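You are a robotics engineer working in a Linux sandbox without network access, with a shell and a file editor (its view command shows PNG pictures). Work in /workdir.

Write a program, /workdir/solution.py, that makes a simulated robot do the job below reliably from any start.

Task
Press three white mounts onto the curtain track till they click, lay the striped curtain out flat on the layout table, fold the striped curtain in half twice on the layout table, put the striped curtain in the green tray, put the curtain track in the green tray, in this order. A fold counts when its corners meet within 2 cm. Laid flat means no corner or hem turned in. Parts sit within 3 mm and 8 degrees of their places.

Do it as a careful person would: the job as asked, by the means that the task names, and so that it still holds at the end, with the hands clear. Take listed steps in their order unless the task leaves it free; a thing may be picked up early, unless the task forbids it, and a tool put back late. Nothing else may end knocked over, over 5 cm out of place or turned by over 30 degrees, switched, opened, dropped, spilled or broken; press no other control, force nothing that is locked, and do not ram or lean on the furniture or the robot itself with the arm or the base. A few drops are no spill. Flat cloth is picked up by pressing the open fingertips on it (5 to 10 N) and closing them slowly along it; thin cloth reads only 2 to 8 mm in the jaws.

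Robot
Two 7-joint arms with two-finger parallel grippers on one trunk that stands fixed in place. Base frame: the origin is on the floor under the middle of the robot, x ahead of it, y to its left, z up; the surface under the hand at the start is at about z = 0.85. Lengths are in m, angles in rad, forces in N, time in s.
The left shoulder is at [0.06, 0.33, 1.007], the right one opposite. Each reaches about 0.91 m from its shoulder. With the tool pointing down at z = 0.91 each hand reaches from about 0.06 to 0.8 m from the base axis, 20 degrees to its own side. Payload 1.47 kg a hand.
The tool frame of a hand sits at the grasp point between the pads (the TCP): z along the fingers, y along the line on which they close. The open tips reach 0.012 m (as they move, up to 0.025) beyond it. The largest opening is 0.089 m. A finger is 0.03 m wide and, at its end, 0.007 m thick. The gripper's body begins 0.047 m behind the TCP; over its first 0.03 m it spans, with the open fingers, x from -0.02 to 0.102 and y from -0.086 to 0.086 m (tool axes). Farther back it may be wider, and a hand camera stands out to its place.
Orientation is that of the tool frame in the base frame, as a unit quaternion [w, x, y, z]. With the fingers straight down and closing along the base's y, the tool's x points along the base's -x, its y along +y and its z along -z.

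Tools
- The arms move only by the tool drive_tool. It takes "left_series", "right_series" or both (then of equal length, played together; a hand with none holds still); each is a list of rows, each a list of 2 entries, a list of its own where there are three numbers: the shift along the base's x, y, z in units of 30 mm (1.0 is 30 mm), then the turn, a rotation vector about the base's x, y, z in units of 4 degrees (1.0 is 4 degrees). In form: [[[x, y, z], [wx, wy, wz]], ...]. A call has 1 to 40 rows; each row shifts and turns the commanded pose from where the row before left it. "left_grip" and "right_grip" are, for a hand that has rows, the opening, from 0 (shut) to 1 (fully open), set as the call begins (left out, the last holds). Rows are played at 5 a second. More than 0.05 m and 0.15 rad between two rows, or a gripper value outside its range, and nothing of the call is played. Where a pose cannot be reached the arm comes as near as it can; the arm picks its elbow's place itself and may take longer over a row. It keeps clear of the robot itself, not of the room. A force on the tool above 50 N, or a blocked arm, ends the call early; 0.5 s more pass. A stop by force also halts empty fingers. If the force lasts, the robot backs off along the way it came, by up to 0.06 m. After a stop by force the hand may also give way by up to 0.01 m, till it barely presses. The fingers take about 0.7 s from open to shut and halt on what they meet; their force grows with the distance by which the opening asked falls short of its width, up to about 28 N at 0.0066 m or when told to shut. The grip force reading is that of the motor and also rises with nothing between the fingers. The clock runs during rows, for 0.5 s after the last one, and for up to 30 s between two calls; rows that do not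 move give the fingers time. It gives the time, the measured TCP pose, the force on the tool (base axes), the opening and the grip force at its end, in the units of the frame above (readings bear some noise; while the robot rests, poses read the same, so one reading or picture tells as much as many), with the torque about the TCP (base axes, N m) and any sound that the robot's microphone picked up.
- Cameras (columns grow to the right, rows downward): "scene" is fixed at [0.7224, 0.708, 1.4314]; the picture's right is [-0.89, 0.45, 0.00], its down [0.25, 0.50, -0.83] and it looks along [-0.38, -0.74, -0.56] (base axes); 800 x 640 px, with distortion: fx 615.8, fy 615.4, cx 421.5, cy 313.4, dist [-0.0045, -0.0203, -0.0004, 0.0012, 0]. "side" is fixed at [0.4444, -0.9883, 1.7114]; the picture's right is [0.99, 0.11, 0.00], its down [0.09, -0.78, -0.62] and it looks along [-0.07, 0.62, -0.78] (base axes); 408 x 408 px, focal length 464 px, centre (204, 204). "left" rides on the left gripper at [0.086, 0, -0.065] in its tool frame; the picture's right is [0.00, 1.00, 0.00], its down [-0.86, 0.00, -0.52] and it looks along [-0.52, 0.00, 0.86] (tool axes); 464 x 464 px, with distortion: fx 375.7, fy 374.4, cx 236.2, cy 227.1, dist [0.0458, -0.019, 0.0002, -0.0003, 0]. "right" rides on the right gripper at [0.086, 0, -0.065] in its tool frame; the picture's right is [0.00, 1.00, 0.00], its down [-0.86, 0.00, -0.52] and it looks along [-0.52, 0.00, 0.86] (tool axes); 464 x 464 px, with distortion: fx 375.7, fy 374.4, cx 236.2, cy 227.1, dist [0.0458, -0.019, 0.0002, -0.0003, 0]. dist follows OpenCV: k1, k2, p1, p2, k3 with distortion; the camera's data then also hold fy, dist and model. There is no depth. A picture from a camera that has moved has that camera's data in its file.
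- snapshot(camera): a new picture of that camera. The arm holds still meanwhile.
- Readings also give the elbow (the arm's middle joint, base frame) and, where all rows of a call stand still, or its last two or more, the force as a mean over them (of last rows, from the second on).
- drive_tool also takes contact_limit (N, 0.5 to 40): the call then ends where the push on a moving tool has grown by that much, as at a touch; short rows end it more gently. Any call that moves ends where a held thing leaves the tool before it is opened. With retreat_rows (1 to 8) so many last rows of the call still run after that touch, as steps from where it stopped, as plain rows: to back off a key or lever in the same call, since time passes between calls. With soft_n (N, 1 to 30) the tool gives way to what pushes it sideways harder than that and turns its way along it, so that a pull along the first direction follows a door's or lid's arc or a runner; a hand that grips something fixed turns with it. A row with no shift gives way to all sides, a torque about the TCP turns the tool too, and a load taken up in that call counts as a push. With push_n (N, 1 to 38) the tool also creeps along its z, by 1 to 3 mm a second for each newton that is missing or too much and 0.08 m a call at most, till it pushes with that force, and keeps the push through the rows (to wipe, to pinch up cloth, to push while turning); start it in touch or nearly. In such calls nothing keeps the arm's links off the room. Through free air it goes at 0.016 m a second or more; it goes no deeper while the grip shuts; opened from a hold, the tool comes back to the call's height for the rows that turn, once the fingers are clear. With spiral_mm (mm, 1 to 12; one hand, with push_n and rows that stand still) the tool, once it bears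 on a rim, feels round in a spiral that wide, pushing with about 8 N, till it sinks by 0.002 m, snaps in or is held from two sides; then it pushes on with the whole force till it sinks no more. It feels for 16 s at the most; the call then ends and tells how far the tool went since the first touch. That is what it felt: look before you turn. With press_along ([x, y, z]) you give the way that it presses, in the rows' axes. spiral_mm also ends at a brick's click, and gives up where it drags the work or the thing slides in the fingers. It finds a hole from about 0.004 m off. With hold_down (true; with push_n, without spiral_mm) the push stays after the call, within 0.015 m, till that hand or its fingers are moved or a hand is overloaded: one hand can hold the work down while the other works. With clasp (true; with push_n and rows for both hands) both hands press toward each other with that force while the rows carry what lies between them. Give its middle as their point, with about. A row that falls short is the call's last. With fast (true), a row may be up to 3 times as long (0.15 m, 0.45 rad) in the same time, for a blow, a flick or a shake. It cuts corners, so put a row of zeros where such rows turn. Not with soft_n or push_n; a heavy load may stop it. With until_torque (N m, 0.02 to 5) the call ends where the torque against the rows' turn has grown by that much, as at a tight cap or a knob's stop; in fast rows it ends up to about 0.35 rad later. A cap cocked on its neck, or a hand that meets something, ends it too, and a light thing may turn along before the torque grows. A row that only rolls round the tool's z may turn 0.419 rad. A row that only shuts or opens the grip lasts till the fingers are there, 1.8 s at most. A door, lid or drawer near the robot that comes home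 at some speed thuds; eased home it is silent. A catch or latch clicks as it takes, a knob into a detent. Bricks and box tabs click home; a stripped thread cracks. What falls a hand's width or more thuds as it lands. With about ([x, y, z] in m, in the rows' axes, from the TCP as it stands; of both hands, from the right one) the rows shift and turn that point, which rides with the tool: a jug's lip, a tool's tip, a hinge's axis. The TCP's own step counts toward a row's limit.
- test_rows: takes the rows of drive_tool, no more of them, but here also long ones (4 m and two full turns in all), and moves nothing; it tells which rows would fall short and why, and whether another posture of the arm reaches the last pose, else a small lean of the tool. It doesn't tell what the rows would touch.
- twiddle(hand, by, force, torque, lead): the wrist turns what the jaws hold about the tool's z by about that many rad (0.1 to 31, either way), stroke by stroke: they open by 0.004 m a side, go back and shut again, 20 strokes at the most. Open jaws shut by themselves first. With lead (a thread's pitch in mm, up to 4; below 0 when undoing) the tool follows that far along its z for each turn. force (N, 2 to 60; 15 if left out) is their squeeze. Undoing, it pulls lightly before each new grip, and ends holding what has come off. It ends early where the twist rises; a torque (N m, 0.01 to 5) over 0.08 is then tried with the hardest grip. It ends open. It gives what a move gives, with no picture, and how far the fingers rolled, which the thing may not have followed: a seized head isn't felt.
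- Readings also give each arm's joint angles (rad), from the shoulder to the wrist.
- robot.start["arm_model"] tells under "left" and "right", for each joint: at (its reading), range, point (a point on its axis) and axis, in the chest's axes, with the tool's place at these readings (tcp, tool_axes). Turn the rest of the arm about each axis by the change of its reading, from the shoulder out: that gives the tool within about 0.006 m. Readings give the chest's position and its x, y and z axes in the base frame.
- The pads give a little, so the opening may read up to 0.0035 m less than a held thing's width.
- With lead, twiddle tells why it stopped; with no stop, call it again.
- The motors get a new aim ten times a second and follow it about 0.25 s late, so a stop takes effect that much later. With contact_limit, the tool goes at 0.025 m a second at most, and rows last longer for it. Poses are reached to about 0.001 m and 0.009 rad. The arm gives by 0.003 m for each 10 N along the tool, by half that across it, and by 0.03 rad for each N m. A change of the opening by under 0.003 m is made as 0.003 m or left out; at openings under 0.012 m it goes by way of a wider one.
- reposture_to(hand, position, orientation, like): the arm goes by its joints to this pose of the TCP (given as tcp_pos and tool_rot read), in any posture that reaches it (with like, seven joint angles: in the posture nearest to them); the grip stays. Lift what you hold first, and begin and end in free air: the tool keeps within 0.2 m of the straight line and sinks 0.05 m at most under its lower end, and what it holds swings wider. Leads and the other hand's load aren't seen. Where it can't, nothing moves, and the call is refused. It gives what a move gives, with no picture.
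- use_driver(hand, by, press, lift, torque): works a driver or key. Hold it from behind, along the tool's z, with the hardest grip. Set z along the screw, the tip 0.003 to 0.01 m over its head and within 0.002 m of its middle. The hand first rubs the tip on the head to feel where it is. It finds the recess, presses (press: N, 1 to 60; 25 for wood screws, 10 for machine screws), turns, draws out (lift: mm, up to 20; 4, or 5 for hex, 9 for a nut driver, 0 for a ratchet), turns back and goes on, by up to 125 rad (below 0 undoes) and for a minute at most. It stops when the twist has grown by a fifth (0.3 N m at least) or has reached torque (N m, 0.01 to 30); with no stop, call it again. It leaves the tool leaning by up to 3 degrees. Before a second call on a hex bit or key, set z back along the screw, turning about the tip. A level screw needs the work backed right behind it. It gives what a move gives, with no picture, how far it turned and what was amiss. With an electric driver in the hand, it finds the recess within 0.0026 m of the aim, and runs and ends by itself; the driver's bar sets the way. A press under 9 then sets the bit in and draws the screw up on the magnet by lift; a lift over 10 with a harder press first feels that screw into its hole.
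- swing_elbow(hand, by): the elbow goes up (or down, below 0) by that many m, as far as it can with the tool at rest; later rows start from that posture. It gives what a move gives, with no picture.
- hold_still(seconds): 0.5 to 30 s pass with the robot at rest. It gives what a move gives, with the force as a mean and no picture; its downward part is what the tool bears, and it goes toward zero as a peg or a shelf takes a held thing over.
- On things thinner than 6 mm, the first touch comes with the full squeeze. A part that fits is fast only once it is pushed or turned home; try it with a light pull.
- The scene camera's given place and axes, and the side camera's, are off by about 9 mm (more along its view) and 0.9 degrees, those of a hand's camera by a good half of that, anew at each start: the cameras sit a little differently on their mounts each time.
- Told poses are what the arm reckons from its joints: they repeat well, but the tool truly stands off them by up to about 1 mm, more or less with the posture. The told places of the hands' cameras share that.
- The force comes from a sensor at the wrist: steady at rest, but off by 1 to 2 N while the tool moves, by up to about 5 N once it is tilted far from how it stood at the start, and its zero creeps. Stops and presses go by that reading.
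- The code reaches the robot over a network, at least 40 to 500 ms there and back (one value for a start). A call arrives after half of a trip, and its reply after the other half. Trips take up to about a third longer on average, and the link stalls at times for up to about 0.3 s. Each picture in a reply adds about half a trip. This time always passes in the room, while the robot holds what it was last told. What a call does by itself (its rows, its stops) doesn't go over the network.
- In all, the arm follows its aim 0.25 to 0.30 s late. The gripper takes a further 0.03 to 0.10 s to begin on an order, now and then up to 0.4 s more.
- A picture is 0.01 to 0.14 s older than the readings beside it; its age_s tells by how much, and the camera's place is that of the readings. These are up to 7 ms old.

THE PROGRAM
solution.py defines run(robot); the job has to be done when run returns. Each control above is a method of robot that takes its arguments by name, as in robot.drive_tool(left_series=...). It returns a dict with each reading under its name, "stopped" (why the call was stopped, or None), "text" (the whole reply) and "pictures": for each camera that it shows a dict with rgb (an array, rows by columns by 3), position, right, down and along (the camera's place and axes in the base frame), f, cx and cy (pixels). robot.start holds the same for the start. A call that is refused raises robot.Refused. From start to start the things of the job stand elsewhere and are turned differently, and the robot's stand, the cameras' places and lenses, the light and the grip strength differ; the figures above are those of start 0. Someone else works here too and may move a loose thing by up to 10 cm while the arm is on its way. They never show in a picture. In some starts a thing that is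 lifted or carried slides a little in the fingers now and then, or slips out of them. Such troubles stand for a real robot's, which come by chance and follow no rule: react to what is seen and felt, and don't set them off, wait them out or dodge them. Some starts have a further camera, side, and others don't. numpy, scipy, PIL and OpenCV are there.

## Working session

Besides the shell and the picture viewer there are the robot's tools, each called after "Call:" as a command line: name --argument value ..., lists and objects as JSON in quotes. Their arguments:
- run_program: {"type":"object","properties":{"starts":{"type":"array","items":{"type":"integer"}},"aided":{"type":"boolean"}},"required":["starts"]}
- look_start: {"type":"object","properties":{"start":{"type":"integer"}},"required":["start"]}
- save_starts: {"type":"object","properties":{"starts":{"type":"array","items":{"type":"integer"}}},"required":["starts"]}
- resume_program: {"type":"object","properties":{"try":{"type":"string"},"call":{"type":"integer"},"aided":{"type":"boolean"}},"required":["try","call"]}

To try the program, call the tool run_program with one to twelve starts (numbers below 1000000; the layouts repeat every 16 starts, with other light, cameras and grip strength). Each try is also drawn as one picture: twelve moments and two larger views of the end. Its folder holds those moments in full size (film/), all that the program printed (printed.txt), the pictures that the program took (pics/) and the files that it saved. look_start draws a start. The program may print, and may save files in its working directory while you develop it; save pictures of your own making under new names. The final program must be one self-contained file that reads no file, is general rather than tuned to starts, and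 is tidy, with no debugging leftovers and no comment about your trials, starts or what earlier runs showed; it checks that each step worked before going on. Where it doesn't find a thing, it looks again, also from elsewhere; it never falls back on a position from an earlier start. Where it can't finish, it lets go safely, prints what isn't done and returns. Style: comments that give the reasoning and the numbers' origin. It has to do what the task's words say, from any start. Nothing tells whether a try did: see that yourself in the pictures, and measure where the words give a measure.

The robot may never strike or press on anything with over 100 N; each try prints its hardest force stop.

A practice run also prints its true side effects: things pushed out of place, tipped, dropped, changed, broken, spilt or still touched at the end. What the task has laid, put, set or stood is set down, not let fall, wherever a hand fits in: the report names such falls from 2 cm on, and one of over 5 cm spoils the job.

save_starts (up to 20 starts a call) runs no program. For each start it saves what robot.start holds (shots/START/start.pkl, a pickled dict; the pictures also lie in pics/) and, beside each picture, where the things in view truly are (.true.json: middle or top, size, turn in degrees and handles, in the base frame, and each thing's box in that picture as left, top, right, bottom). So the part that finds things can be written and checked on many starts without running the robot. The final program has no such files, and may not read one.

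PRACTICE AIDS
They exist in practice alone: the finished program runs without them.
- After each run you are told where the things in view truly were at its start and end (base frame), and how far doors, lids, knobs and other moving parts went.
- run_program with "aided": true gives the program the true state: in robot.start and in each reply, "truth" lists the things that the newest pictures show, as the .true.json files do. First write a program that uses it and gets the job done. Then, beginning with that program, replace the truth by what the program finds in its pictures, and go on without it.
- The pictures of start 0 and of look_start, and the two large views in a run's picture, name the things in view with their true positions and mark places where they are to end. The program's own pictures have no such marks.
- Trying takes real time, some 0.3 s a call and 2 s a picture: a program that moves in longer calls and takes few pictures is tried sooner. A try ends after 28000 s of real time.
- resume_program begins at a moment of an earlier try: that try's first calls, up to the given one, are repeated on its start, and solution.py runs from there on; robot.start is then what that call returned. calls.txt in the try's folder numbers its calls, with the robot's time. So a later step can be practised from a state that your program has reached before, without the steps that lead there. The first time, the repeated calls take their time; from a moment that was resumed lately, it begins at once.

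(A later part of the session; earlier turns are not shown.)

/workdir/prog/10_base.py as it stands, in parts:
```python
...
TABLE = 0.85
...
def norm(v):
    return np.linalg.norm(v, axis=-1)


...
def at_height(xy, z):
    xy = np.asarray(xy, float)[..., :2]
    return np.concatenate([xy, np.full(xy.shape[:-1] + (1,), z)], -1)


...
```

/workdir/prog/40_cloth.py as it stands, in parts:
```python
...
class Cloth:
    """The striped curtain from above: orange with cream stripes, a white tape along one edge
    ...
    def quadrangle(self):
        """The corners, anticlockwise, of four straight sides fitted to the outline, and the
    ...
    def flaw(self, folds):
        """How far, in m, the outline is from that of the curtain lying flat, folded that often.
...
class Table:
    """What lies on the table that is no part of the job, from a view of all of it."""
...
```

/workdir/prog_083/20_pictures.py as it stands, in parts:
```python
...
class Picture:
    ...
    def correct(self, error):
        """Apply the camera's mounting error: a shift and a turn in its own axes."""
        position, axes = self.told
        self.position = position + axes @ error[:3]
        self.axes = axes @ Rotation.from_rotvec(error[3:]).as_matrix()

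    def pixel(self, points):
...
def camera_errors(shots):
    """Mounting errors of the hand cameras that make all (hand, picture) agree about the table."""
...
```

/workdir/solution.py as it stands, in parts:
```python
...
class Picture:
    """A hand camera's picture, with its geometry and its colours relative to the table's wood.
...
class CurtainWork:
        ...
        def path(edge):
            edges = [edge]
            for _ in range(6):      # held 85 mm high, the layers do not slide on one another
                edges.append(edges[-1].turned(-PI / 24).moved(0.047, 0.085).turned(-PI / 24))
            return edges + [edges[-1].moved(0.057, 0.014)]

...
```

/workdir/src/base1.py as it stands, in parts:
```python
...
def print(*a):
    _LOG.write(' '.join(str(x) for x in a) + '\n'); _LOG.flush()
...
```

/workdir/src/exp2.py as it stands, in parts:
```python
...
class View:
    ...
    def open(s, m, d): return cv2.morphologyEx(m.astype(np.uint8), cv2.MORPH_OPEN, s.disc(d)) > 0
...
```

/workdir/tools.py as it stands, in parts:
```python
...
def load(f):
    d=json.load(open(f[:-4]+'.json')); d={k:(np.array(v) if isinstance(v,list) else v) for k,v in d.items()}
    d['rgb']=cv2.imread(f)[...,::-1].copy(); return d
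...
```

View /tmp/s116.png

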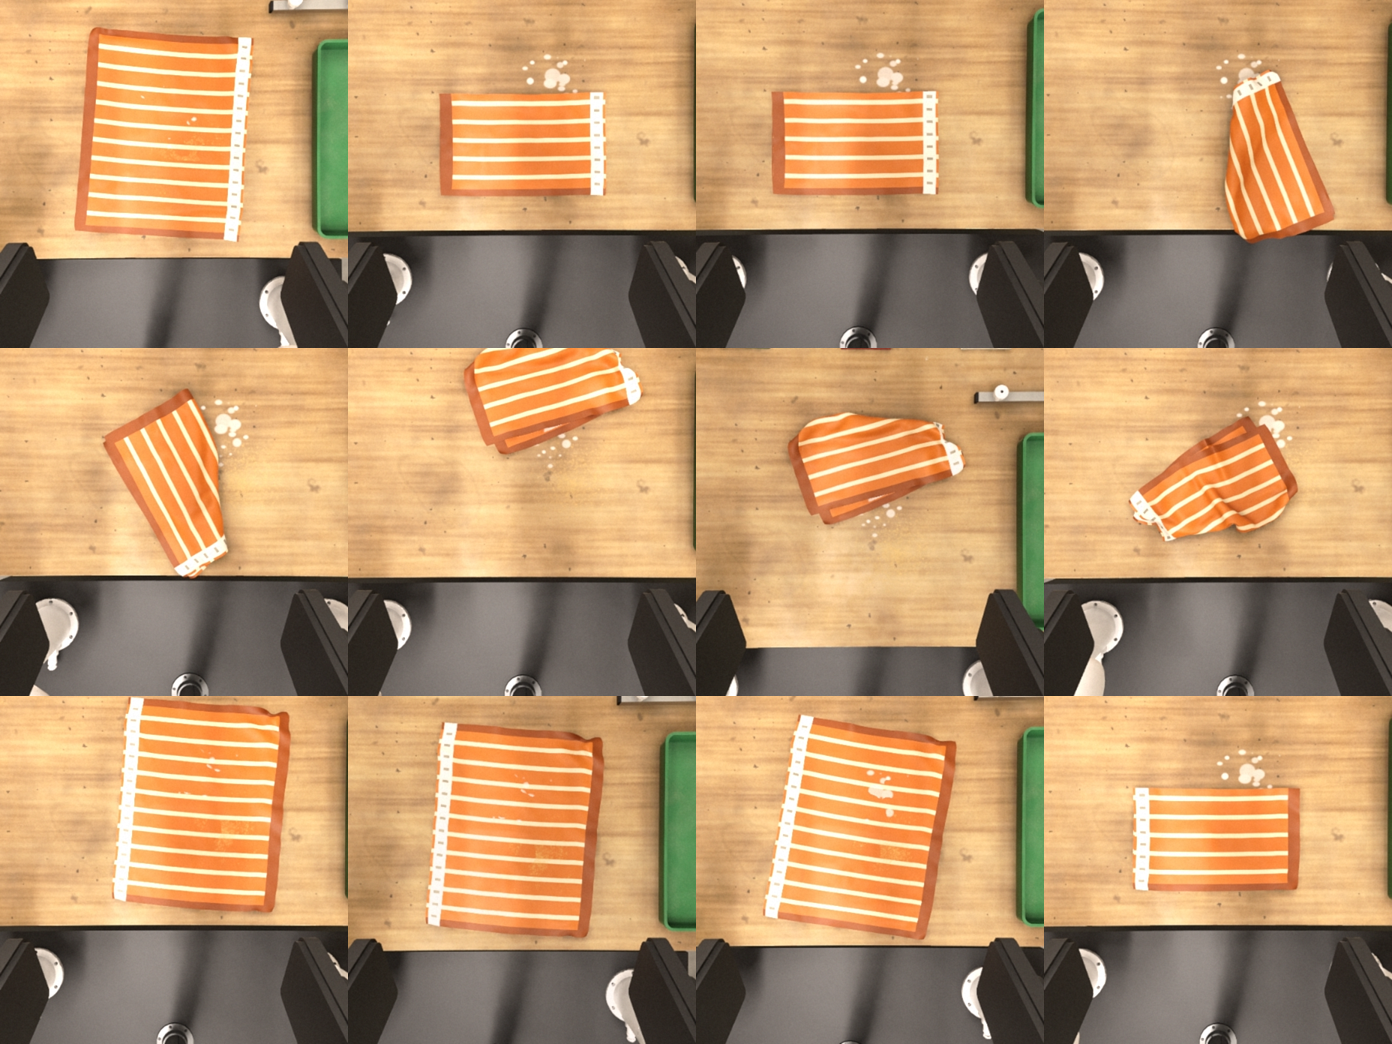

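View /tmp/s112.png

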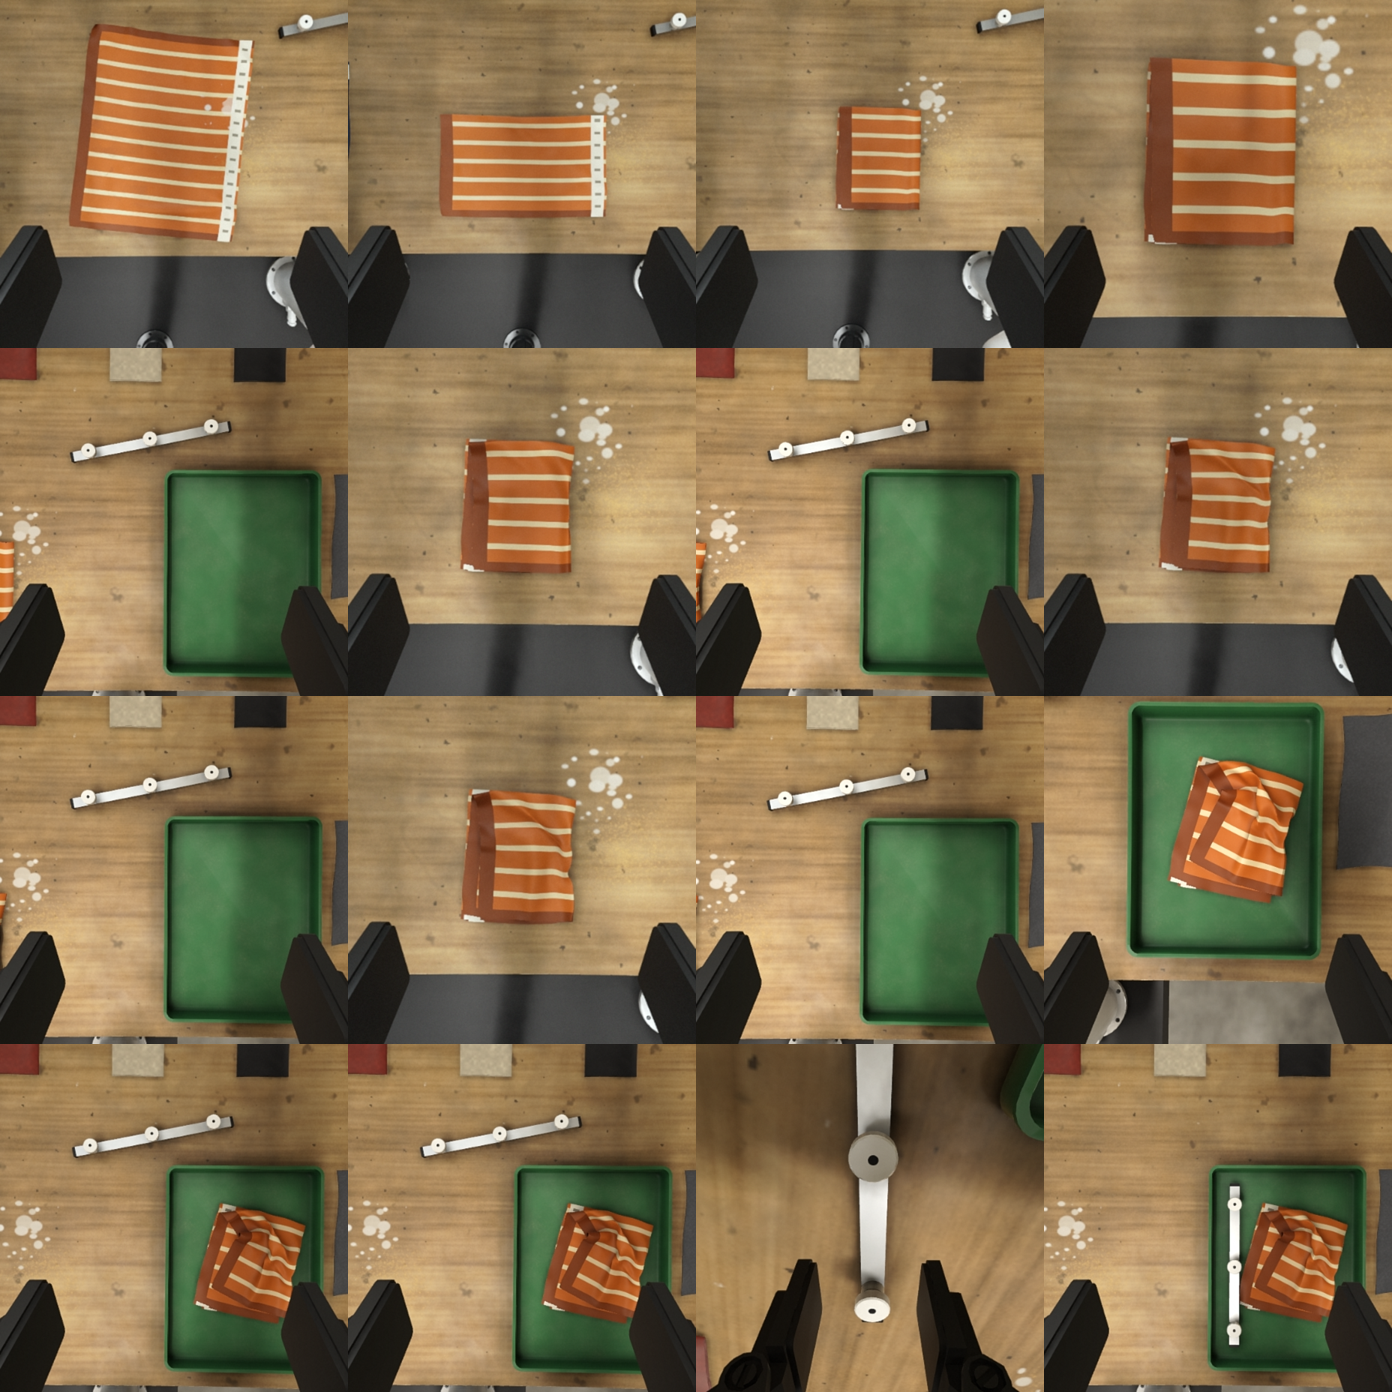

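View /workdir/runs/084_start117/film.png

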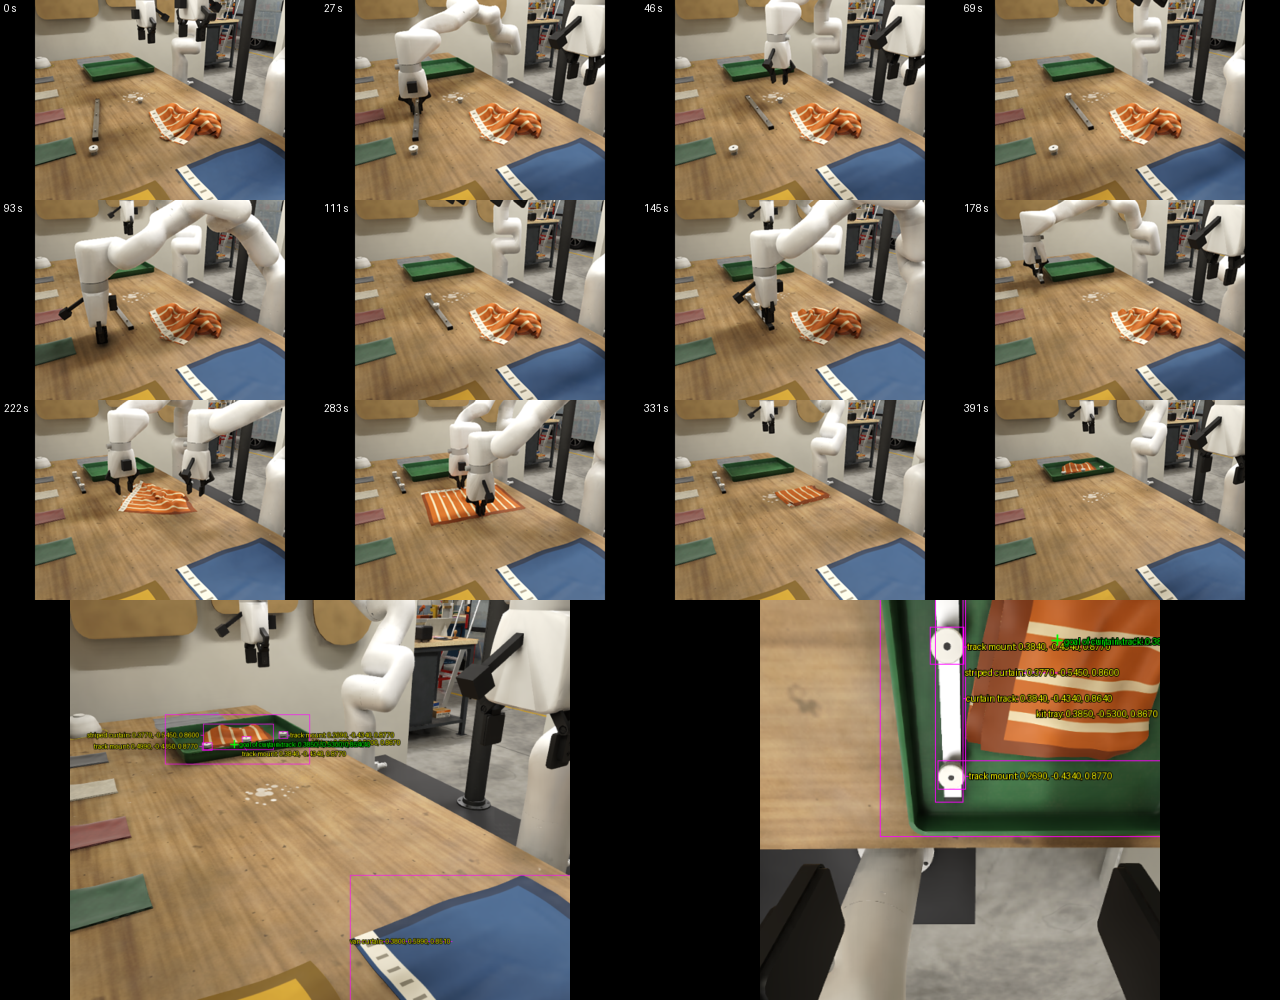

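```bash
cd /workdir && cat prog/40_cloth.py && sed -n 1,190p prog/20_pictures.py && grep -n "class Table" -A45 prog/*.py | cut -d- -f3- | head -70; cat dev/t21.py | head -60; cat runs/084_start116/pics/348_left.json
```

```text
# ---------------------------------------------------------------------------------- seeing the curtain

FOLDED_SIZE = ([0.407, 0.326], [0.334, 0.207], [0.207, 0.168])     # outlines after 0, 1 and 2 folds


def orange(plan):
    """Body and hem of the striped curtain. Glare takes the hem's (red, yellow) down to
    (0.2, -0.07); the red swatch reads (0.6, -0.17)."""
    return plan.opened((plan.red > 0.16) & (plan.yellow > 0.4 * plan.red - 0.22), 0.003)


def line_through(points):
    middle = points.mean(0)
    direction = np.linalg.svd(points - middle, full_matrices=False)[2][0]
    return middle, direction * np.sign(direction @ (points[-1] - points[0]) + 1e-12)


def crossing(a, b):
    """Where two lines (point, direction) meet."""
    return a[0] + a[1] * ((b[0] - a[0]) @ normal(b[1])) / (a[1] @ normal(b[1]) + 1e-12)


@dataclass
class Corner:
    """A corner of the curtain, with the directions in which its two edges leave it."""
    xy: np.ndarray
    edges: list
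    number: int             # of its point on the outline
    taped: bool
    clear: bool             # square, with hem or tape on both edges; else it may be turned in


class Cloth:
    """The striped curtain from above: orange with cream stripes, a white tape along one edge
    and a dark hem along the other three. An edge that shows neither is a fold."""

    def __init__(self, pictures, near, table):
        self.plan = plan = Plan(pictures, TABLE + 0.002, 0.001, near, (0.42, 0.5))
        # Closing by 20 mm bridges the cream stripes, by 45 mm the tape as well.
        core = largest(plan.closed(orange(plan), 0.02))
        self.found = core.sum() * plan.cell ** 2 > 0.004
        if not self.found:
            return
        close_by = plan.distance(core) < 0.035
        coloured = orange(plan) & close_by
        white = (plan.pale > 0.5) & (plan.grey > 0) & (plan.light > -0.6) & close_by \
            & (plan.closed(coloured, 0.045) | ~table.marked(plan.xy))
        self.tape = plan.opened(plan.closed(white, 0.003), 0.014)   # too wide for a stripe
        # From body to hem the hue, (G - B) / (R - B), drops by 0.09 and the light by 0.3.
        red, blue = np.exp(plan.red + 0.17), np.exp(-plan.yellow - 0.27)
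        self.shade = ((1 - blue) / np.maximum(red - blue, 1e-3) / 0.09 + plan.light / 0.3) / 2
        self.coloured = coloured
        # A 3 mm strip of the body shows outside the tape, whose corners the opening has rounded.
        fringe = (plan.distance(self.tape) < 0.006) & (white | (plan.red > 0.08))
        body = largest(plan.closed(core | coloured | self.tape | fringe, 0.016))
        # Tape that lies on paint leaves a notch.
        paint = (plan.pale > 0.5) & table.marked(plan.xy)
        body |= plan.closed(body, 0.09) & (plan.distance(paint) < 0.006)
        border = max(cv2.findContours(body.astype(np.uint8), cv2.RETR_EXTERNAL,
                                      cv2.CHAIN_APPROX_NONE)[0], key=len)
        self.body = cv2.fillPoly(np.zeros(body.shape, np.uint8), [border], 1) > 0
        self.tape &= self.body
        self.centre = plan.xy[self.body].mean(0)
        self.whole = plan.distance(~plan.seen)[self.body].min() > 0.003
        # The outline in steps of 1 mm, running anticlockwise.
        points = plan.place(border[:, 0, ::-1])
        if cv2.contourArea(points.astype(np.float32), oriented=True) < 0:
            points = points[::-1]
        run = np.cumsum(norm(points - np.roll(points, 1, 0)))
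        self.outline = np.stack([np.interp(np.arange(0, run[-1], 0.001), run, c) for c in points.T], -1)
        # Where the tape lies on paint, white on white, the outline is a guess.
        self.sure = plan.sample(plan.distance(plan.opened(paint & ~self.body, 0.008)), self.outline) > 0.006
        self.sure |= plan.sample(plan.distance(plan.opened(coloured, 0.008)), self.outline) < 0.003

    def stretch(self, start, first, last):
        """Outline points from `first` to `last` mm on from the point numbered `start`."""
        return self.outline[(start + np.linspace(first, last, abs(last - first) + 1).astype(int))
                            % len(self.outline)]

    def trim(self, start, way, inward):
        """'tape' or 'hem' if the outline shows that from this point on, else None. The hem is
        14 to 21 mm wide and the tape runs from 3 to 28 mm inside the edge."""
        def band(image, first, last, depths):
            return self.plan.sample(image, self.stretch(start, first * way, last * way)
                                    + np.array(depths)[:, None, None] * inward)

        if band(self.tape, 10, 48, [0.013]).mean() > 0.7:
            return 'tape'
        hem, body = (32, 48, [0.005, 0.007, 0.009]), (32, 62, np.arange(0.025, 0.045, 0.002))
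        plain = band(self.coloured, *body) > 0.9        # between the stripes
        if band(self.coloured, *hem).mean() > 0.7 and plain.mean() > 0.15 \
                and np.median(band(self.shade, *body)[plain]) - np.median(band(self.shade, *hem)) > 0.55:
            return 'hem'
        return None

    def corners(self):
        """The sharp bends of the outline that are, or may be, corners of the curtain."""
        ahead, behind = (np.roll(self.outline, n, 0) - self.outline for n in (-30, 30))
        angle = np.arctan2(ahead[:, 0] * behind[:, 1] - ahead[:, 1] * behind[:, 0],
                           (ahead * behind).sum(1)) % (2 * PI)
        sharpest = np.min([np.roll(angle, n) for n in range(-20, 21)], 0)
        to_tape = self.plan.distance(self.tape)
        for i in np.flatnonzero((angle == sharpest) & (angle < 2.3)):
            lines = [line_through(self.stretch(i, 5 * way, 36 * way)) for way in (1, -1)]
            xy, edges = crossing(*lines), [line[1] for line in lines]
            trims = [self.trim(i, 1, normal(edges[0])), self.trim(i, -1, -normal(edges[1]))]
            clear = norm(xy - self.outline[i]) < 0.012 and abs(edges[0] @ edges[1]) < 0.45 \
                and None not in trims and 'hem' in trims
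            if not clear:
                middle = heading(ahead[i]) + angle[i] / 2
                xy, edges = self.outline[i], [unit(middle - PI / 4), unit(middle + PI / 4)]
            yield Corner(xy, edges, i, self.plan.sample(to_tape, xy) < 0.03, clear)

    def edges(self):
        """Pairs of corners with a real edge between them, and how much that is in doubt."""
        for a, b in permutations(list(self.corners()), 2):
            gap, run = norm(b.xy - a.xy), (b.number - a.number) % len(self.outline)
            if 0.14 < gap and run < 1300 * gap + 20:
                trims = [self.trim(n, 1, normal(line_through(self.stretch(n, 20, 60))[1]))
                         for n in range(a.number - 20, a.number + run - 60, 20)]
                bent = 2 - (a.edges[0] - b.edges[1]) @ (b.xy - a.xy) / gap
                folded = trims.count(None) / len(trims)
                if bent < 1:
                    yield a, b, bent + folded + (2 - a.clear - b.clear) * (1.5 if folded < 0.5 else 4)

    def tape_ends(self):
        """Points on the visible tape 15 mm from its two ends, the right one first."""
        points = self.plan.xy[self.tape]
        if len(points) < 200:
            return []
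        middle, direction = line_through(points)
        along = (points - middle) @ direction * np.sign(direction[1] + 1e-9)
        ends = [points[abs(along - limit) < 0.03] for limit in (along.min(), along.max())]
        return [end[norm(end - np.median(end, axis=0)).argmin()] for end in ends]

    def quadrangle(self):
        """The corners, anticlockwise, of four straight sides fitted to the outline, and the
        outline's largest distance from those sides."""
        outline = self.outline[self.sure]
        box = cv2.boxPoints(cv2.minAreaRect(outline.astype(np.float32))).astype(float)
        box = box[np.argsort([heading(c - box.mean(0)) for c in box])]
        for _ in range(2):
            sides = [(a, (b - a) / norm(b - a)) for a, b in zip(box, np.roll(box, -1, 0))]
            off = np.array([abs((outline - a) @ normal(d)) for a, d in sides])
            own = [outline[off.argmin(0) == k] for k in range(4)]
            if min(map(len, own)) < 20:
                return box, np.inf
            lines = [line_through(points) for points in own]
            box = np.array([crossing(lines[k - 1], lines[k]) for k in range(4)])
        return box, off.min(0).max()

    def near_and_far(self):
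        """The quadrangle's near and far side, each as its right and its left end."""
        box = sorted(self.quadrangle()[0], key=lambda xy: xy[0])
        return np.array([sorted(side, key=lambda xy: xy[1]) for side in (box[:2], box[2:])])

    def flaw(self, folds):
        """How far, in m, the outline is from that of the curtain lying flat, folded that often.
        A corner that is turned in by 2 cm leaves the outline 1 cm inside the straight sides."""
        box, ragged = self.quadrangle()
        sides = norm(np.roll(box, -1, 0) - box)
        size = np.roll(FOLDED_SIZE[folds] * 2, int(sides[1] + sides[3] > sides[0] + sides[2]))
        skew = abs(norm(box[0] - box[2]) - norm(box[1] - box[3])) / 2
        return max(abs(sides - size).max(), skew, 1.5 * ragged) if self.whole else np.inf

    def breadth(self, start, toward):
        """The middle of the side that `start` lies on, and its length, from the outline between
        8 and 40 mm behind that side; the very corners tend to curl."""
        along = (toward - start) / norm(toward - start)
        depth, aside = np.array([along, normal(along)]) @ (self.outline - start).T
        left, right = (np.median(aside[(abs(depth - 0.024) < 0.016) & (way * aside > 0.1)])
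                       for way in (1, -1))
        return start + (left + right) / 2 * normal(along), left - right

    def between_stripes(self, xy, long):
        """The point nearest to xy, in the direction `long`, that is midway between two stripes."""
        along = np.arange(-1.5, 1.5, 0.02) * STRIPE_PITCH
        cream = self.plan.sample(self.plan.blurred(self.plan.pale, 0.003), xy + along[:, None] * long)
        phase = np.angle(-cream @ np.exp(2j * PI * along / STRIPE_PITCH))
        return xy + phase / (2 * PI) * STRIPE_PITCH * long


class Table:
    """What lies on the table that is no part of the job, from a view of all of it."""

    def __init__(self, pictures):
        self.plan = plan = Plan(pictures, TABLE, 0.002, (0.5, 0), (0.42, 0.8))
        curtain = plan.distance(largest(plan.closed(orange(plan), 0.02)))
        other = plan.seen & ~plan.wood & (curtain > 0.035)
        # The paint spots are flat and at most 5 cm across, so they are in nobody's way.
        things = plan.opened(other & (plan.grey < 0.1), 0.012) | plan.opened(other, 0.06)
        self.marks = plan.distance(plan.seen & (plan.pale > 0.4) & (curtain > 0.035)) < 0.004
        self.clearance = plan.distance(things)
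        self.to_curtain = curtain
        wood = plan.xy[plan.opened(plan.wood, 0.02) & (abs(plan.xy[..., 1]) < 0.3)]
        self.edge = np.percentile(wood[:, 0], 0.5)      # x of the table's near edge

    def marked(self, xy):
        return self.plan.sample(self.marks, xy) > 0.5

    def room(self, xy):
        """The least distance of these points from other things and from the table's edge."""
        return min(self.plan.sample(self.clearance, xy).min(), np.min(xy[..., 0]) - self.edge)


# ---------------------------------------------------------------------------------- pictures

class Picture:
    """A hand camera's picture, with its geometry and its colours relative to the table's wood.

    Colour is kept as log(R/G) and log(G/B): these hardly change in shadow, and taking off the
    wood's own values removes the camera's colour cast.
    """

    def __init__(self, data, tool, opening, error=np.zeros(6)):
        self.told = np.array(data['position'], float), np.array(
            [data['right'], data['down'], data['along']], float).T
        self.lens = np.array([[data['f'], 0, data['cx']],
                              [0, data.get('fy', data['f']), data['cy']], [0, 0, 1]], float)
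        self.dist = np.array(data.get('dist', [0] * 5), float)
        self.tool, self.opening = tool, opening
        self.correct(error)
        rgb = cv2.GaussianBlur(np.asarray(data['rgb'], np.float32), (0, 0), 0.7) + 4
        self.light = np.log(rgb.mean(2))
        red, yellow = np.log(rgb[..., 0] / rgb[..., 1]), np.log(rgb[..., 1] / rgb[..., 2])
        # Wood reads about (0.22, 0.35) and fills most of any view; home in on its own value.
        wood = np.array([0.22, 0.35])
        for spread in (0.2, 0.12, 0.08):
            near = (abs(red - wood[0]) < spread) & (abs(yellow - wood[1]) < 1.4 * spread)
            if near.any():
                wood = np.median(red[near]), np.median(yellow[near])
        self.red, self.yellow = red - np.float32(wood[0]), yellow - np.float32(wood[1])
        self.light -= np.median(self.light[near] if near.any() else self.light)

    def correct(self, error):
        """Apply the camera's mounting error: a shift and a turn in its own axes."""
        position, axes = self.told
        self.position = position + axes @ error[:3]
        self.axes = axes @ Rotation.from_rotvec(error[3:]).as_matrix()

    def pixel(self, points):
        q = (np.asarray(points, float) - self.position) @ self.axes
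        depth = np.maximum(q[..., 2], 1e-3)
        x, y = q[..., 0] / depth, q[..., 1] / depth
        k1, k2, p1, p2, k3 = self.dist
        r2 = np.minimum(x * x + y * y, 1.5)     # the lens model only holds inside the picture
        gain = 1 + r2 * (k1 + r2 * (k2 + r2 * k3))
        u = x * gain + 2 * p1 * x * y + p2 * (r2 + 2 * x * x)
        v = y * gain + p1 * (r2 + 2 * y * y) + 2 * p2 * x * y
        return np.stack([u, v], -1) * np.diag(self.lens)[:2] + self.lens[:2, 2]

    def point(self, pixels, z):
        """Where the rays of these pixels (n by 2) meet the level z."""
        flat = cv2.undistortPoints(np.asarray(pixels, float)[:, None], self.lens, self.dist)[:, 0]
        rays = at_height(flat, 1.0) @ self.axes.T
        return (self.position + rays * (z - self.position[2]) / rays[:, 2:])[:, :2]

    def clear(self):
        """1 where the view is not hidden by the hand's own fingers and their links."""
        mask = np.ones(self.light.shape, np.uint8)
        half, tip = self.opening / 2, TIP + 0.001 - 1.64 * self.opening ** 2
        for side in (-1, 1):
            hull = [[x, side * y, z] for x in (-0.016, 0.016) for y, z in (
                (half - 0.001, tip), (half + 0.009, tip), (half - 0.001, -0.05),
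                (half + 0.018, tip - 0.03), (half + 0.045, -0.05))]
            outline = self.pixel(self.tool.p + np.array(hull) @ self.tool.axes().T)
            cv2.fillConvexPoly(mask, cv2.convexHull(outline.round().astype(np.int32)), 0)
        return mask


class Plan:
    """Pictures redrawn from straight above on the level z, in a grid that is turned by `turn`
    about `origin`. Each cell comes from the picture that sees it most steeply."""

    def __init__(self, pictures, z, cell, origin, half_size, turn=0.0):
        self.cell, self.origin = cell, np.asarray(origin, float)[:2]
        self.frame = np.array([unit(turn), normal(unit(turn))])
        self.middle = np.round(np.broadcast_to(half_size, 2) / cell).astype(int)
        shape = tuple(2 * self.middle + 1)
        self.xy = self.place(np.stack(np.indices(shape), -1))
        self.light, self.red, self.yellow = np.zeros((3,) + shape, np.float32)
        best = np.full(shape, np.inf)
        for picture in pictures:
            uv = picture.pixel(at_height(self.xy, z)).astype(np.float32)
            warp = lambda image: cv2.remap(image, uv[..., 0], uv[..., 1], cv2.INTER_LINEAR)
            off = norm(self.xy - picture.position[:2])
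            use = (warp(picture.clear().astype(np.float32)) > 0.99) & (off < best)
            best[use] = off[use]
            for name in ('light', 'red', 'yellow'):
                getattr(self, name)[use] = warp(getattr(picture, name))[use]
        self.seen = np.isfinite(best)
        # White, grey and black read about (-0.17, -0.27): `pale` is 1 there and 0 on wood.
        self.pale = -(self.red + self.yellow) / 0.44
        self.wood = self.seen & (abs(self.red) < 0.11) & (abs(self.pale) < 0.55) \
            & (self.light > -1.1)
        self.grey = np.clip((self.pale - 0.3) / 0.4, 0, 1) * self.seen \
            * (self.pale < 2) * (self.red > -0.42) * (self.red < 0.05)

    def place(self, index):
        return self.origin + (np.asarray(index) - self.middle) * self.cell @ self.frame

    def index(self, xy):
        return (np.asarray(xy)[..., :2] - self.origin) @ self.frame.T / self.cell + self.middle

    def sample(self, image, xy):
        index = self.index(xy).astype(np.float32)
        rows = index.reshape(-1, index.shape[-2] if index.ndim > 1 else 1, 2)
        values = cv2.remap(image.astype(np.float32), rows[..., 1], rows[..., 0], cv2.INTER_LINEAR)
        return values.reshape(index.shape[:-1])

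    def morph(self, mask, operation, diameter):
        size = int(round(diameter / self.cell)) | 1
        disc = cv2.getStructuringElement(cv2.MORPH_ELLIPSE, (size, size))
        return cv2.morphologyEx(mask.astype(np.uint8), operation, disc) > 0

    def opened(self, mask, diameter):
        return self.morph(mask, cv2.MORPH_OPEN, diameter)

    def closed(self, mask, diameter):
        return self.morph(mask, cv2.MORPH_CLOSE, diameter)

    def distance(self, mask):
        """Distance from each cell to the mask, in m."""
        return cv2.distanceTransform((~mask).astype(np.uint8), cv2.DIST_L2, 5) * self.cell

    def blurred(self, image, sigma):
        return cv2.GaussianBlur(image.astype(np.float32), (0, 0), sigma / self.cell)


def peak(scores):
    """The index of the highest score, to a fraction of a cell, and that score."""
    top = np.unravel_index(scores.argmax(), scores.shape)
    index = np.array(top, float)
    for axis, i in enumerate(top):
        if 0 < i < scores.shape[axis] - 1:
            low, mid, high = (scores[top[:axis] + (i + k,) + top[axis + 1:]] for k in (-1, 0, 1))
            index[axis] += 0.5 * (low - high) / min(low - 2 * mid + high, -1e-9)
    return index, scores[top]


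def largest(mask):
    count, labels, stats, _ = cv2.connectedComponentsWithStats(mask.astype(np.uint8))
    return labels == 1 + np.argmax(stats[1:, cv2.CC_STAT_AREA]) if count > 1 else mask


def match_grain(pictures, search):
    """Spots of the table's grain seen in two pictures: (i, j, pixels in i, pixels in j)."""
    half, plans = 16, []       # patches of 33 mm hold a knot or two
    for picture in pictures:
        plan = Plan([picture], TABLE, 0.001, (0.52, 0.05), (0.33, 0.5))
        grain = plan.blurred(plan.light, 0.001) - plan.blurred(plan.light, 0.004)
        flat = plan.distance(plan.opened(~plan.wood, 0.005)) > 0.022
        plans.append((grain, flat))
    reach, matches = half + search, []
    inner = np.zeros_like(flat)
    inner[reach:-reach, reach:-reach] = True
    for i, (grain, flat) in enumerate(plans):
        for j, (other, other_flat) in enumerate(plans[:i]):
            spots = cv2.goodFeaturesToTrack(grain, 40, 0.01, 15, blockSize=7,
                                            mask=(flat & other_flat & inner).astype(np.uint8))
            pairs = []
            for col, row in [] if spots is None else spots[:, 0].astype(int):
                cut = lambda image, n: image[row - n:row + n + 1, col - n:col + n + 1]
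                shift, score = peak(cv2.matchTemplate(cut(other, reach), cut(grain, half),
                                                      cv2.TM_CCOEFF_NORMED))
                if score > 0.7 and abs(shift - search).max() < search:
                    pairs.append([[row, col], [row, col] + shift - search])
            if len(pairs) > 2:
                spots = at_height(plan.place(pairs), TABLE)
                matches.append((i, j, pictures[i].pixel(spots[:, 0]),
                                pictures[j].pixel(spots[:, 1])))
    return matches


def camera_errors(shots):
    """Mounting errors of the hand cameras that make all (hand, picture) agree about the table."""
    pictures = [picture for _, picture in shots]
    spread = np.tile([0.005] * 3 + [0.009] * 3, 2)      # as the robot's data give it

    def misfit(errors):
        for hand, picture in shots:
            picture.correct(errors.reshape(2, 6)[HANDS.index(hand)])
        gaps = [(pictures[i].point(a, TABLE) - pictures[j].point(b, TABLE)).ravel() / 0.0005
                for i, j, a, b in matches]
        return np.concatenate(gaps + [errors / spread])

    errors = np.zeros(12)
    for search in (28, 5):                              # mm: first wide, then fine
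        matches = match_grain(pictures, search)
        for loss in ('soft_l1', 'cauchy'):
            errors = least_squares(misfit, errors, loss=loss, x_scale=spread).x
        misfit(errors)
    return dict(zip(HANDS, errors.reshape(2, 6)))


prog/40_cloth.py:183:class Table:
    """What lies on the table that is no part of the job, from a view of all of it."""

    def __init__(self, pictures):
        self.plan = plan = Plan(pictures, TABLE, 0.002, (0.5, 0), (0.42, 0.8))
        curtain = plan.distance(largest(plan.closed(orange(plan), 0.02)))
        other = plan.seen & ~plan.wood & (curtain > 0.035)
        # The paint spots are flat and at most 5 cm across, so they are in nobody's way.
        things = plan.opened(other & (plan.grey < 0.1), 0.012) | plan.opened(other, 0.06)
        self.marks = plan.distance(plan.seen & (plan.pale > 0.4) & (curtain > 0.035)) < 0.004
        self.clearance = plan.distance(things)
        self.to_curtain = curtain
        wood = plan.xy[plan.opened(plan.wood, 0.02) & (abs(plan.xy[..., 1]) < 0.3)]
        self.edge = np.percentile(wood[:, 0], 0.5)      # x of the table's near edge

    def marked(self, xy):
        return self.plan.sample(self.marks, xy) > 0.5

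    def room(self, xy):
        """The least distance of these points from other things and from the table's edge."""
        return min(self.plan.sample(self.clearance, xy).min(), np.min(xy[..., 0]) - self.edge)


from off import *
def table_of(run):
    p = f'/workdir/runs/{run}/table.pkl'
    if not os.path.exists(p):
        ev = events(run); k = [i for i, e in enumerate(ev) if any(a.startswith('< cloth') for a in e['after'])][0]
        sv = [i for i, e in enumerate(ev[:k]) if any(a.startswith('< scene') for a in e['after'])][-1]
        T = Table([epic(e) for e in ev[sv - 2:sv + 1]]); d = dict(T.__dict__); d['plan'] = dict(T.plan.__dict__); pickle.dump(d, open(p, 'wb'))
    d = pickle.load(open(p, 'rb')); T = Table.__new__(Table); T.__dict__.update(d); T.plan = Plan.__new__(Plan); T.plan.__dict__.update(d['plan']); return T
def show(c, p, e, half=0.25, W=460):
    im = plan_rgb(c.plan, [p], TABLE + 0.002); im[c.tape] = im[c.tape] // 2 + np.array([0, 100, 0], np.uint8)
    for q in c.outline[c.sure][::2]: cv2.circle(im, px(c.plan, q), 0, (0, 0, 0))
    for k in c.corners(): cv2.circle(im, px(c.plan, k.xy), 8, (0, 255, 255), 2)
    i, j = np.round(c.plan.index((c.outline.min(0) + c.outline.max(0)) / 2)).astype(int); n = int(half * 1000)
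    im = cv2.copyMakeBorder(im, n, n, n, n, cv2.BORDER_CONSTANT)[i:i + 2 * n, j:j + 2 * n]
    return tag(cv2.resize(flip(im), (W, W)), p.name)
if __name__ == '__main__':
    ims = []
    for spec in sys.argv[1:]:
        run, ns = spec.split(':'); a, b = run.split('.'); run = f'{int(a):03d}_start{b}'; ev = {e['n']: e for e in events(run)}
        for n in ns.split(','):
            e = ev[int(n)]; p = epic(e); c = Cloth([p], e['curtain'][:, :2].mean(0), table_of(run)); ims.append(show(c, p, e))
    mont(ims, '/workdir/view/m.png', 3)
{"position": [0.3204, 0.0004, 1.4302], "right": [0.0003, -1.0, 0.0007], "down": [-1.0, -0.0003, 0.0043], "along": [-0.0043, -0.0007, -1.0], "f": 375.7, "cx": 236.2, "cy": 227.1, "fy": 374.4, "dist": [0.0458, -0.019, 0.0002, -0.0003, 0], "model": "radial", "age_s": 0.082}
```

```bash
cd /workdir && grep -n "def calibrate" -A22 prog/50_arms.py; grep -n "Table(" -B6 -A3 prog/60_track.py; cat > dev/t61.py <<'E'
import sys, glob, json, numpy as np
sys.path.insert(0, '/workdir')
from solution import *
from PIL import Image
def pic(f):
    d = json.load(open(f[:-4] + '.json')); d['rgb'] = np.array(Image.open(f).convert('RGB'))
    r, dn, al = (np.array(d[k]) for k in ('right', 'down', 'along'))
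    A = np.array([r, dn, al]).T @ np.linalg.inv(np.array([[0, 1, 0], [-0.856, 0, -0.517], [-0.517, 0, 0.856]]).T)
    class T:
        p = np.array(d['position']) - A @ [0.086, 0, -0.065]
        axes = staticmethod(lambda: A)
    return Picture(d, T, 0.089)
if __name__ == '__main__':
    fs = sorted(glob.glob('/workdir/runs/084_start116/pics/*_left.png') + glob.glob('/workdir/runs/084_start116/pics/*_right.png'))
    for f in fs: print(f[-14:], np.round(json.load(open(f[:-4] + '.json'))['position'], 2))
E
timeout 60 python dev/t61.py
```

```text
147:    def calibrate(self):
148-        """Look at the bare middle of the table from several sides and heights."""
149-        shots = [(hand, self.look(hand)) for hand in HANDS]
150-        for view in (lambda side: Pose([0.5, 0.16 * side, 0.99], 0.0),
151-                     lambda side: Pose([0.52, 0.16 * side, 0.99], PI),
152-                     lambda side: overhead((0.52, 0.2 * side), 1.25)):
153-            self.travel({hand: view(SIDE[hand]) for hand in HANDS})
154-            shots += [(hand, self.look(hand)) for hand in HANDS]
155-        self.errors = camera_errors(shots)
156-
157-    def survey(self, attempt=0):
158-        """Three pictures that cover the table; each attempt takes them from other places."""
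159-        x, y = [(0.5, 0.0), (0.58, 0.06), (0.44, -0.06)][attempt % 3]
160-        left, middle, right = (overhead((x, y + aside), 1.26) for aside in (0.32, 0, -0.32))
161-        self.travel({'left': left, 'right': middle})
162-        pictures = [self.look(hand) for hand in HANDS]
163-        self.travel({'left': left, 'right': right})
164-        return pictures + [self.look('right')]
165-
166-
14-
15-
16-class Scene:
17-    """Track, mounts and free room, as one survey shows them."""
18-
19-    def __init__(self, pictures, first=None, mistaken=()):
20:        self.table = table = Table(pictures)
21-        self.track = find_track(pictures, (0.55, 0.0), (0.38, 0.65))
22-        self.loose, self.bare = [], []
23-        if self.track is None:
s/000_left.png [0.22 0.65 1.16]
/000_right.png [ 0.3  -0.06  1.17]
s/001_left.png [0.22 0.65 1.16]
/002_right.png [ 0.3  -0.06  1.17]
s/008_left.png [0.41 0.16 1.06]
/009_right.png [ 0.41 -0.16  1.06]
s/012_left.png [0.61 0.16 1.06]
/013_right.png [ 0.61 -0.16  1.06]
s/015_left.png [0.52 0.2  1.35]
/016_right.png [ 0.52 -0.2   1.35]
s/019_left.png [0.5  0.32 1.36]
/020_right.png [0.5  0.   1.36]
/022_right.png [ 0.5  -0.32  1.36]
s/026_left.png [ 0.58 -0.17  1.02]
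s/040_left.png [0.5  0.32 1.36]
/041_right.png [0.5  0.   1.36]
/043_right.png [ 0.5  -0.32  1.36]
s/047_left.png [0.68 0.39 1.  ]
s/053_left.png [0.68 0.39 0.94]
s/056_left.png [ 0.52 -0.18  0.99]
s/068_left.png [0.5  0.32 1.36]
/069_right.png [ 0.5  -0.    1.36]
/071_right.png [ 0.5  -0.32  1.36]
s/075_left.png [0.76 0.28 1.  ]
s/080_left.png [0.76 0.28 0.94]
s/082_left.png [ 0.61 -0.1   0.99]
s/096_left.png [0.5  0.32 1.36]
/097_right.png [ 0.5  -0.    1.36]
/099_right.png [ 0.5  -0.32  1.36]
s/106_left.png [0.79 0.28 1.  ]
s/110_left.png [0.79 0.28 0.94]
s/113_left.png [ 0.69 -0.02  0.99]
s/126_left.png [0.5  0.32 1.36]
/127_right.png [ 0.5  -0.    1.36]
/129_right.png [ 0.5  -0.32  1.36]
s/131_left.png [0.5  0.32 1.36]
/132_right.png [0.5  0.   1.36]
/135_right.png [ 0.5  -0.32  1.36]
/138_right.png [ 0.6  -0.03  1.02]
s/151_left.png [0.5  0.32 1.36]
/152_right.png [0.5  0.   1.36]
/155_right.png [ 0.5  -0.32  1.36]
s/157_left.png [0.33 0.31 1.43]
s/173_left.png [0.35 0.31 1.43]
s/175_left.png [0.34 0.01 1.43]
s/209_left.png [0.32 0.   1.43]
s/211_left.png [ 0.37 -0.06  1.43]
s/220_left.png [ 0.38 -0.07  1.43]
s/238_left.png [0.32 0.   1.43]
s/240_left.png [ 0.32 -0.03  1.43]
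s/257_left.png [0.32 0.   1.43]
s/264_left.png [0.32 0.04 1.43]
s/287_left.png [0.32 0.   1.43]
s/290_left.png [ 0.46 -0.04  1.43]
s/297_left.png [0.32 0.04 1.43]
s/320_left.png [0.32 0.   1.43]
s/322_left.png [ 0.37 -0.07  1.43]
s/331_left.png [ 0.36 -0.05  1.43]
s/348_left.png [0.32 0.   1.43]
```

```bash
cd /workdir && cat > dev/t62.py <<'E'
from t61 import *
import os
from multiprocessing import Pool
def load(s):
    fs = sorted(glob.glob(f'/workdir/runs/084_start{s}/pics/*_left.png') + glob.glob(f'/workdir/runs/084_start{s}/pics/*_right.png'))
    name = lambda f: os.path.basename(f)[:-4]; hand = lambda f: name(f)[4:]
    err = camera_errors([(hand(f), pic(f)) for f in fs[2:10]])
    pos = [np.array(json.load(open(f[:-4] + '.json'))['position']) for f in fs]
    def P(f):
        p = pic(f); p.correct(err[hand(f)]); return p
    k = [i for i, q in enumerate(pos) if q[2] > 1.42 and hand(fs[i]) == 'left'][0]
    T = Table([P(f) for f in fs[k - 3:k]])
    return T, [(name(f), P(f)) for f, q in zip(fs[k:], pos[k:]) if hand(f) == 'left']
if __name__ == '__main__':
    T, ps = load(116); ims = []
    for n, p in ps:
        if n[:3] in ('238', '240', '348'):
            c = Cloth([p], (0.37, 0), T); box, rag = c.quadrangle()
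            print(n, c.flaw(1), rag, norm(np.roll(box, -1, 0) - box), c.whole)
            im = np.array(Image.open(f'/workdir/runs/084_start116/pics/{n}.png').convert('RGB')); im = cv2.resize(im, None, fx=2, fy=2)
            for q, s in zip(p.pixel(at_height(c.outline, TABLE)), c.sure): cv2.circle(im, tuple((2 * q).astype(int).tolist()), 0, (0, 0, 255) if s else (0, 255, 0))
            ims.append(im[80:580, 160:760])
    Image.fromarray(np.hstack(ims)).save('/tmp/o.png')
E
cd dev && time timeout 90 python t62.py; nproc
```

```text
238_left 0.1259203655305865 0.08394691035372433 [0.21817288 0.31754908 0.1385331  0.31987325] True
240_left 0.005740582745344561 0.003827055163563041 [0.20749741 0.33173954 0.20379893 0.3347735 ] True
348_left 0.10270056436496303 0.06846704290997535 [0.25174734 0.29742945 0.11920743 0.34454393] True
2
real	0m4.188s
user	0m4.417s
sys	0m0.415s
```

View /tmp/o.png

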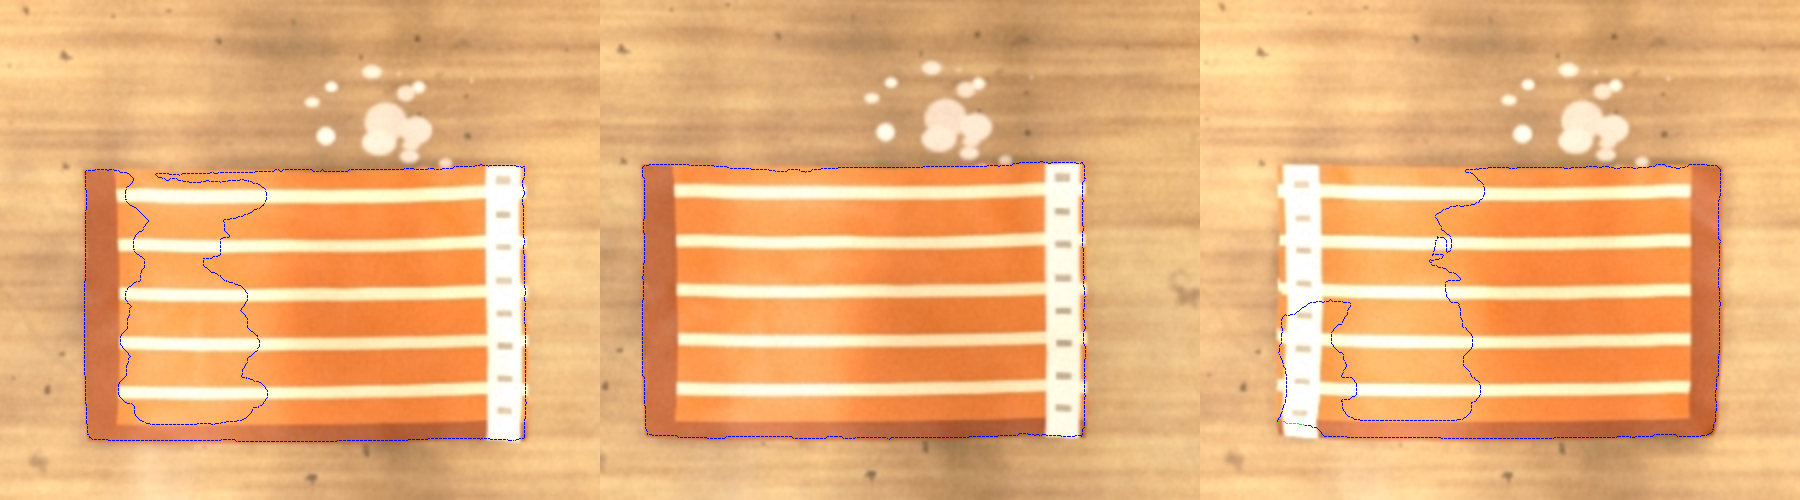

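```bash
cd /workdir/dev && cat > t63.py <<'E'
from t62 import *
T, ps = load(116)
for n, p in ps:
    if n[:3] in ('238', '348'):
        im = np.array(Image.open(f'/workdir/runs/084_start116/pics/{n}.png').convert('RGB'))
        for u, v in ((165,150),(175,175),(180,200),(170,225),(190,130),(280,175),(60,175),(200,60),(380,230),(100,280)):
            print(n, (u, v), im[v, u], round(float(p.red[v, u]), 3), round(float(p.yellow[v, u]), 3), round(float(p.light[v, u]), 2))
        wood = np.ones(im.shape[:2], bool); wood[115:270, 110:350] = 0; wood[300:] = 0; wood[:, 450:] = 0
        print('wood pct red', np.percentile(p.red[wood], [1, 50, 99, 99.9]).round(3), 'yellow', np.percentile(p.yellow[wood], [1, 50, 99, 99.9]).round(3))
        cl = wood & (im[..., 0] >= 248); print('clipped wood', cl.sum(), np.percentile(p.red[cl], [1, 50, 99, 99.9]).round(3), np.percentile(p.yellow[cl], [1, 50, 99, 99.9]).round(3))
        b = np.zeros_like(wood); b[128:250, 145:310] = 1; b &= (im[..., 2] < 150); print('cloth', np.percentile(p.red[b], [1, 5, 50, 99]).round(3), np.percentile(p.yellow[b], [1, 5, 50, 99]).round(3), np.percentile(im[..., 0][b & (p.red < 0.16)], [1, 5, 50]))
E
timeout 60 python t63.py; grep -n "orange(" ../prog/*.py
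```

```text
238_left (165, 150) [253 172  92] 0.136 0.245 -0.04
238_left (175, 175) [255 174  92] 0.14 0.254 -0.04
238_left (180, 200) [255 175  98] 0.126 0.205 -0.02
238_left (170, 225) [255 178  99] 0.109 0.2 -0.02
238_left (190, 130) [254 166  87] 0.178 0.26 -0.06
238_left (280, 175) [249 137  61] 0.357 0.42 -0.2
238_left (60, 175) [231 180 127] 0.005 -0.015 -0.01
238_left (200, 60) [201 154 104] 0.024 0.014 -0.16
238_left (380, 230) [235 188 131] -0.017 -0.009 0.02
238_left (100, 280) [253 207 147] -0.044 -0.02 0.11
wood pct red [-0.106 -0.001  0.044  0.055] yellow [-0.114 -0.     0.057  0.074]
clipped wood 16210 [-0.19  -0.04  -0.003  0.003] [-0.248 -0.007  0.035  0.041]
cloth [-0.041  0.017  0.218  0.375] [-0.027  0.026  0.275  0.443] [238. 241. 253.]
348_left (165, 150) [255 178  95] 0.119 0.25 -0.06
348_left (175, 175) [255 182  98] 0.102 0.244 -0.05
348_left (180, 200) [251 185 107] 0.062 0.166 -0.02
348_left (170, 225) [255 187 110] 0.06 0.155 -0.01
348_left (190, 130) [252 180 102] 0.094 0.181 -0.04
348_left (280, 175) [249 135  61] 0.369 0.4 -0.23
348_left (60, 175) [241 190 133] -0.004 -0.009 0.01
348_left (200, 60) [202 153 104] 0.035 0.008 -0.19
348_left (380, 230) [241 190 136] -0.006 -0.024 0.01
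348_left (100, 280) [255 221 155] -0.088 -0.013 0.11
wood pct red [-0.126 -0.002  0.047  0.057] yellow [-0.117 -0.001  0.057  0.073]
clipped wood 34676 [-0.17  -0.031  0.009  0.017] [-0.234 -0.005  0.038  0.046]
cloth [-0.064  0.008  0.208  0.38 ] [-0.041  0.033  0.278  0.428] [239. 242. 254.]
../prog/30_parts.py:196:    white[orange(plan) | ((white > 0) & misleading(ground, plan.xy))] = 0
../prog/40_cloth.py:6:def orange(plan):
../prog/40_cloth.py:40:        core = largest(plan.closed(orange(plan), 0.02))
../prog/40_cloth.py:45:        coloured = orange(plan) & close_by
../prog/40_cloth.py:188:        curtain = plan.distance(largest(plan.closed(orange(plan), 0.02)))
```

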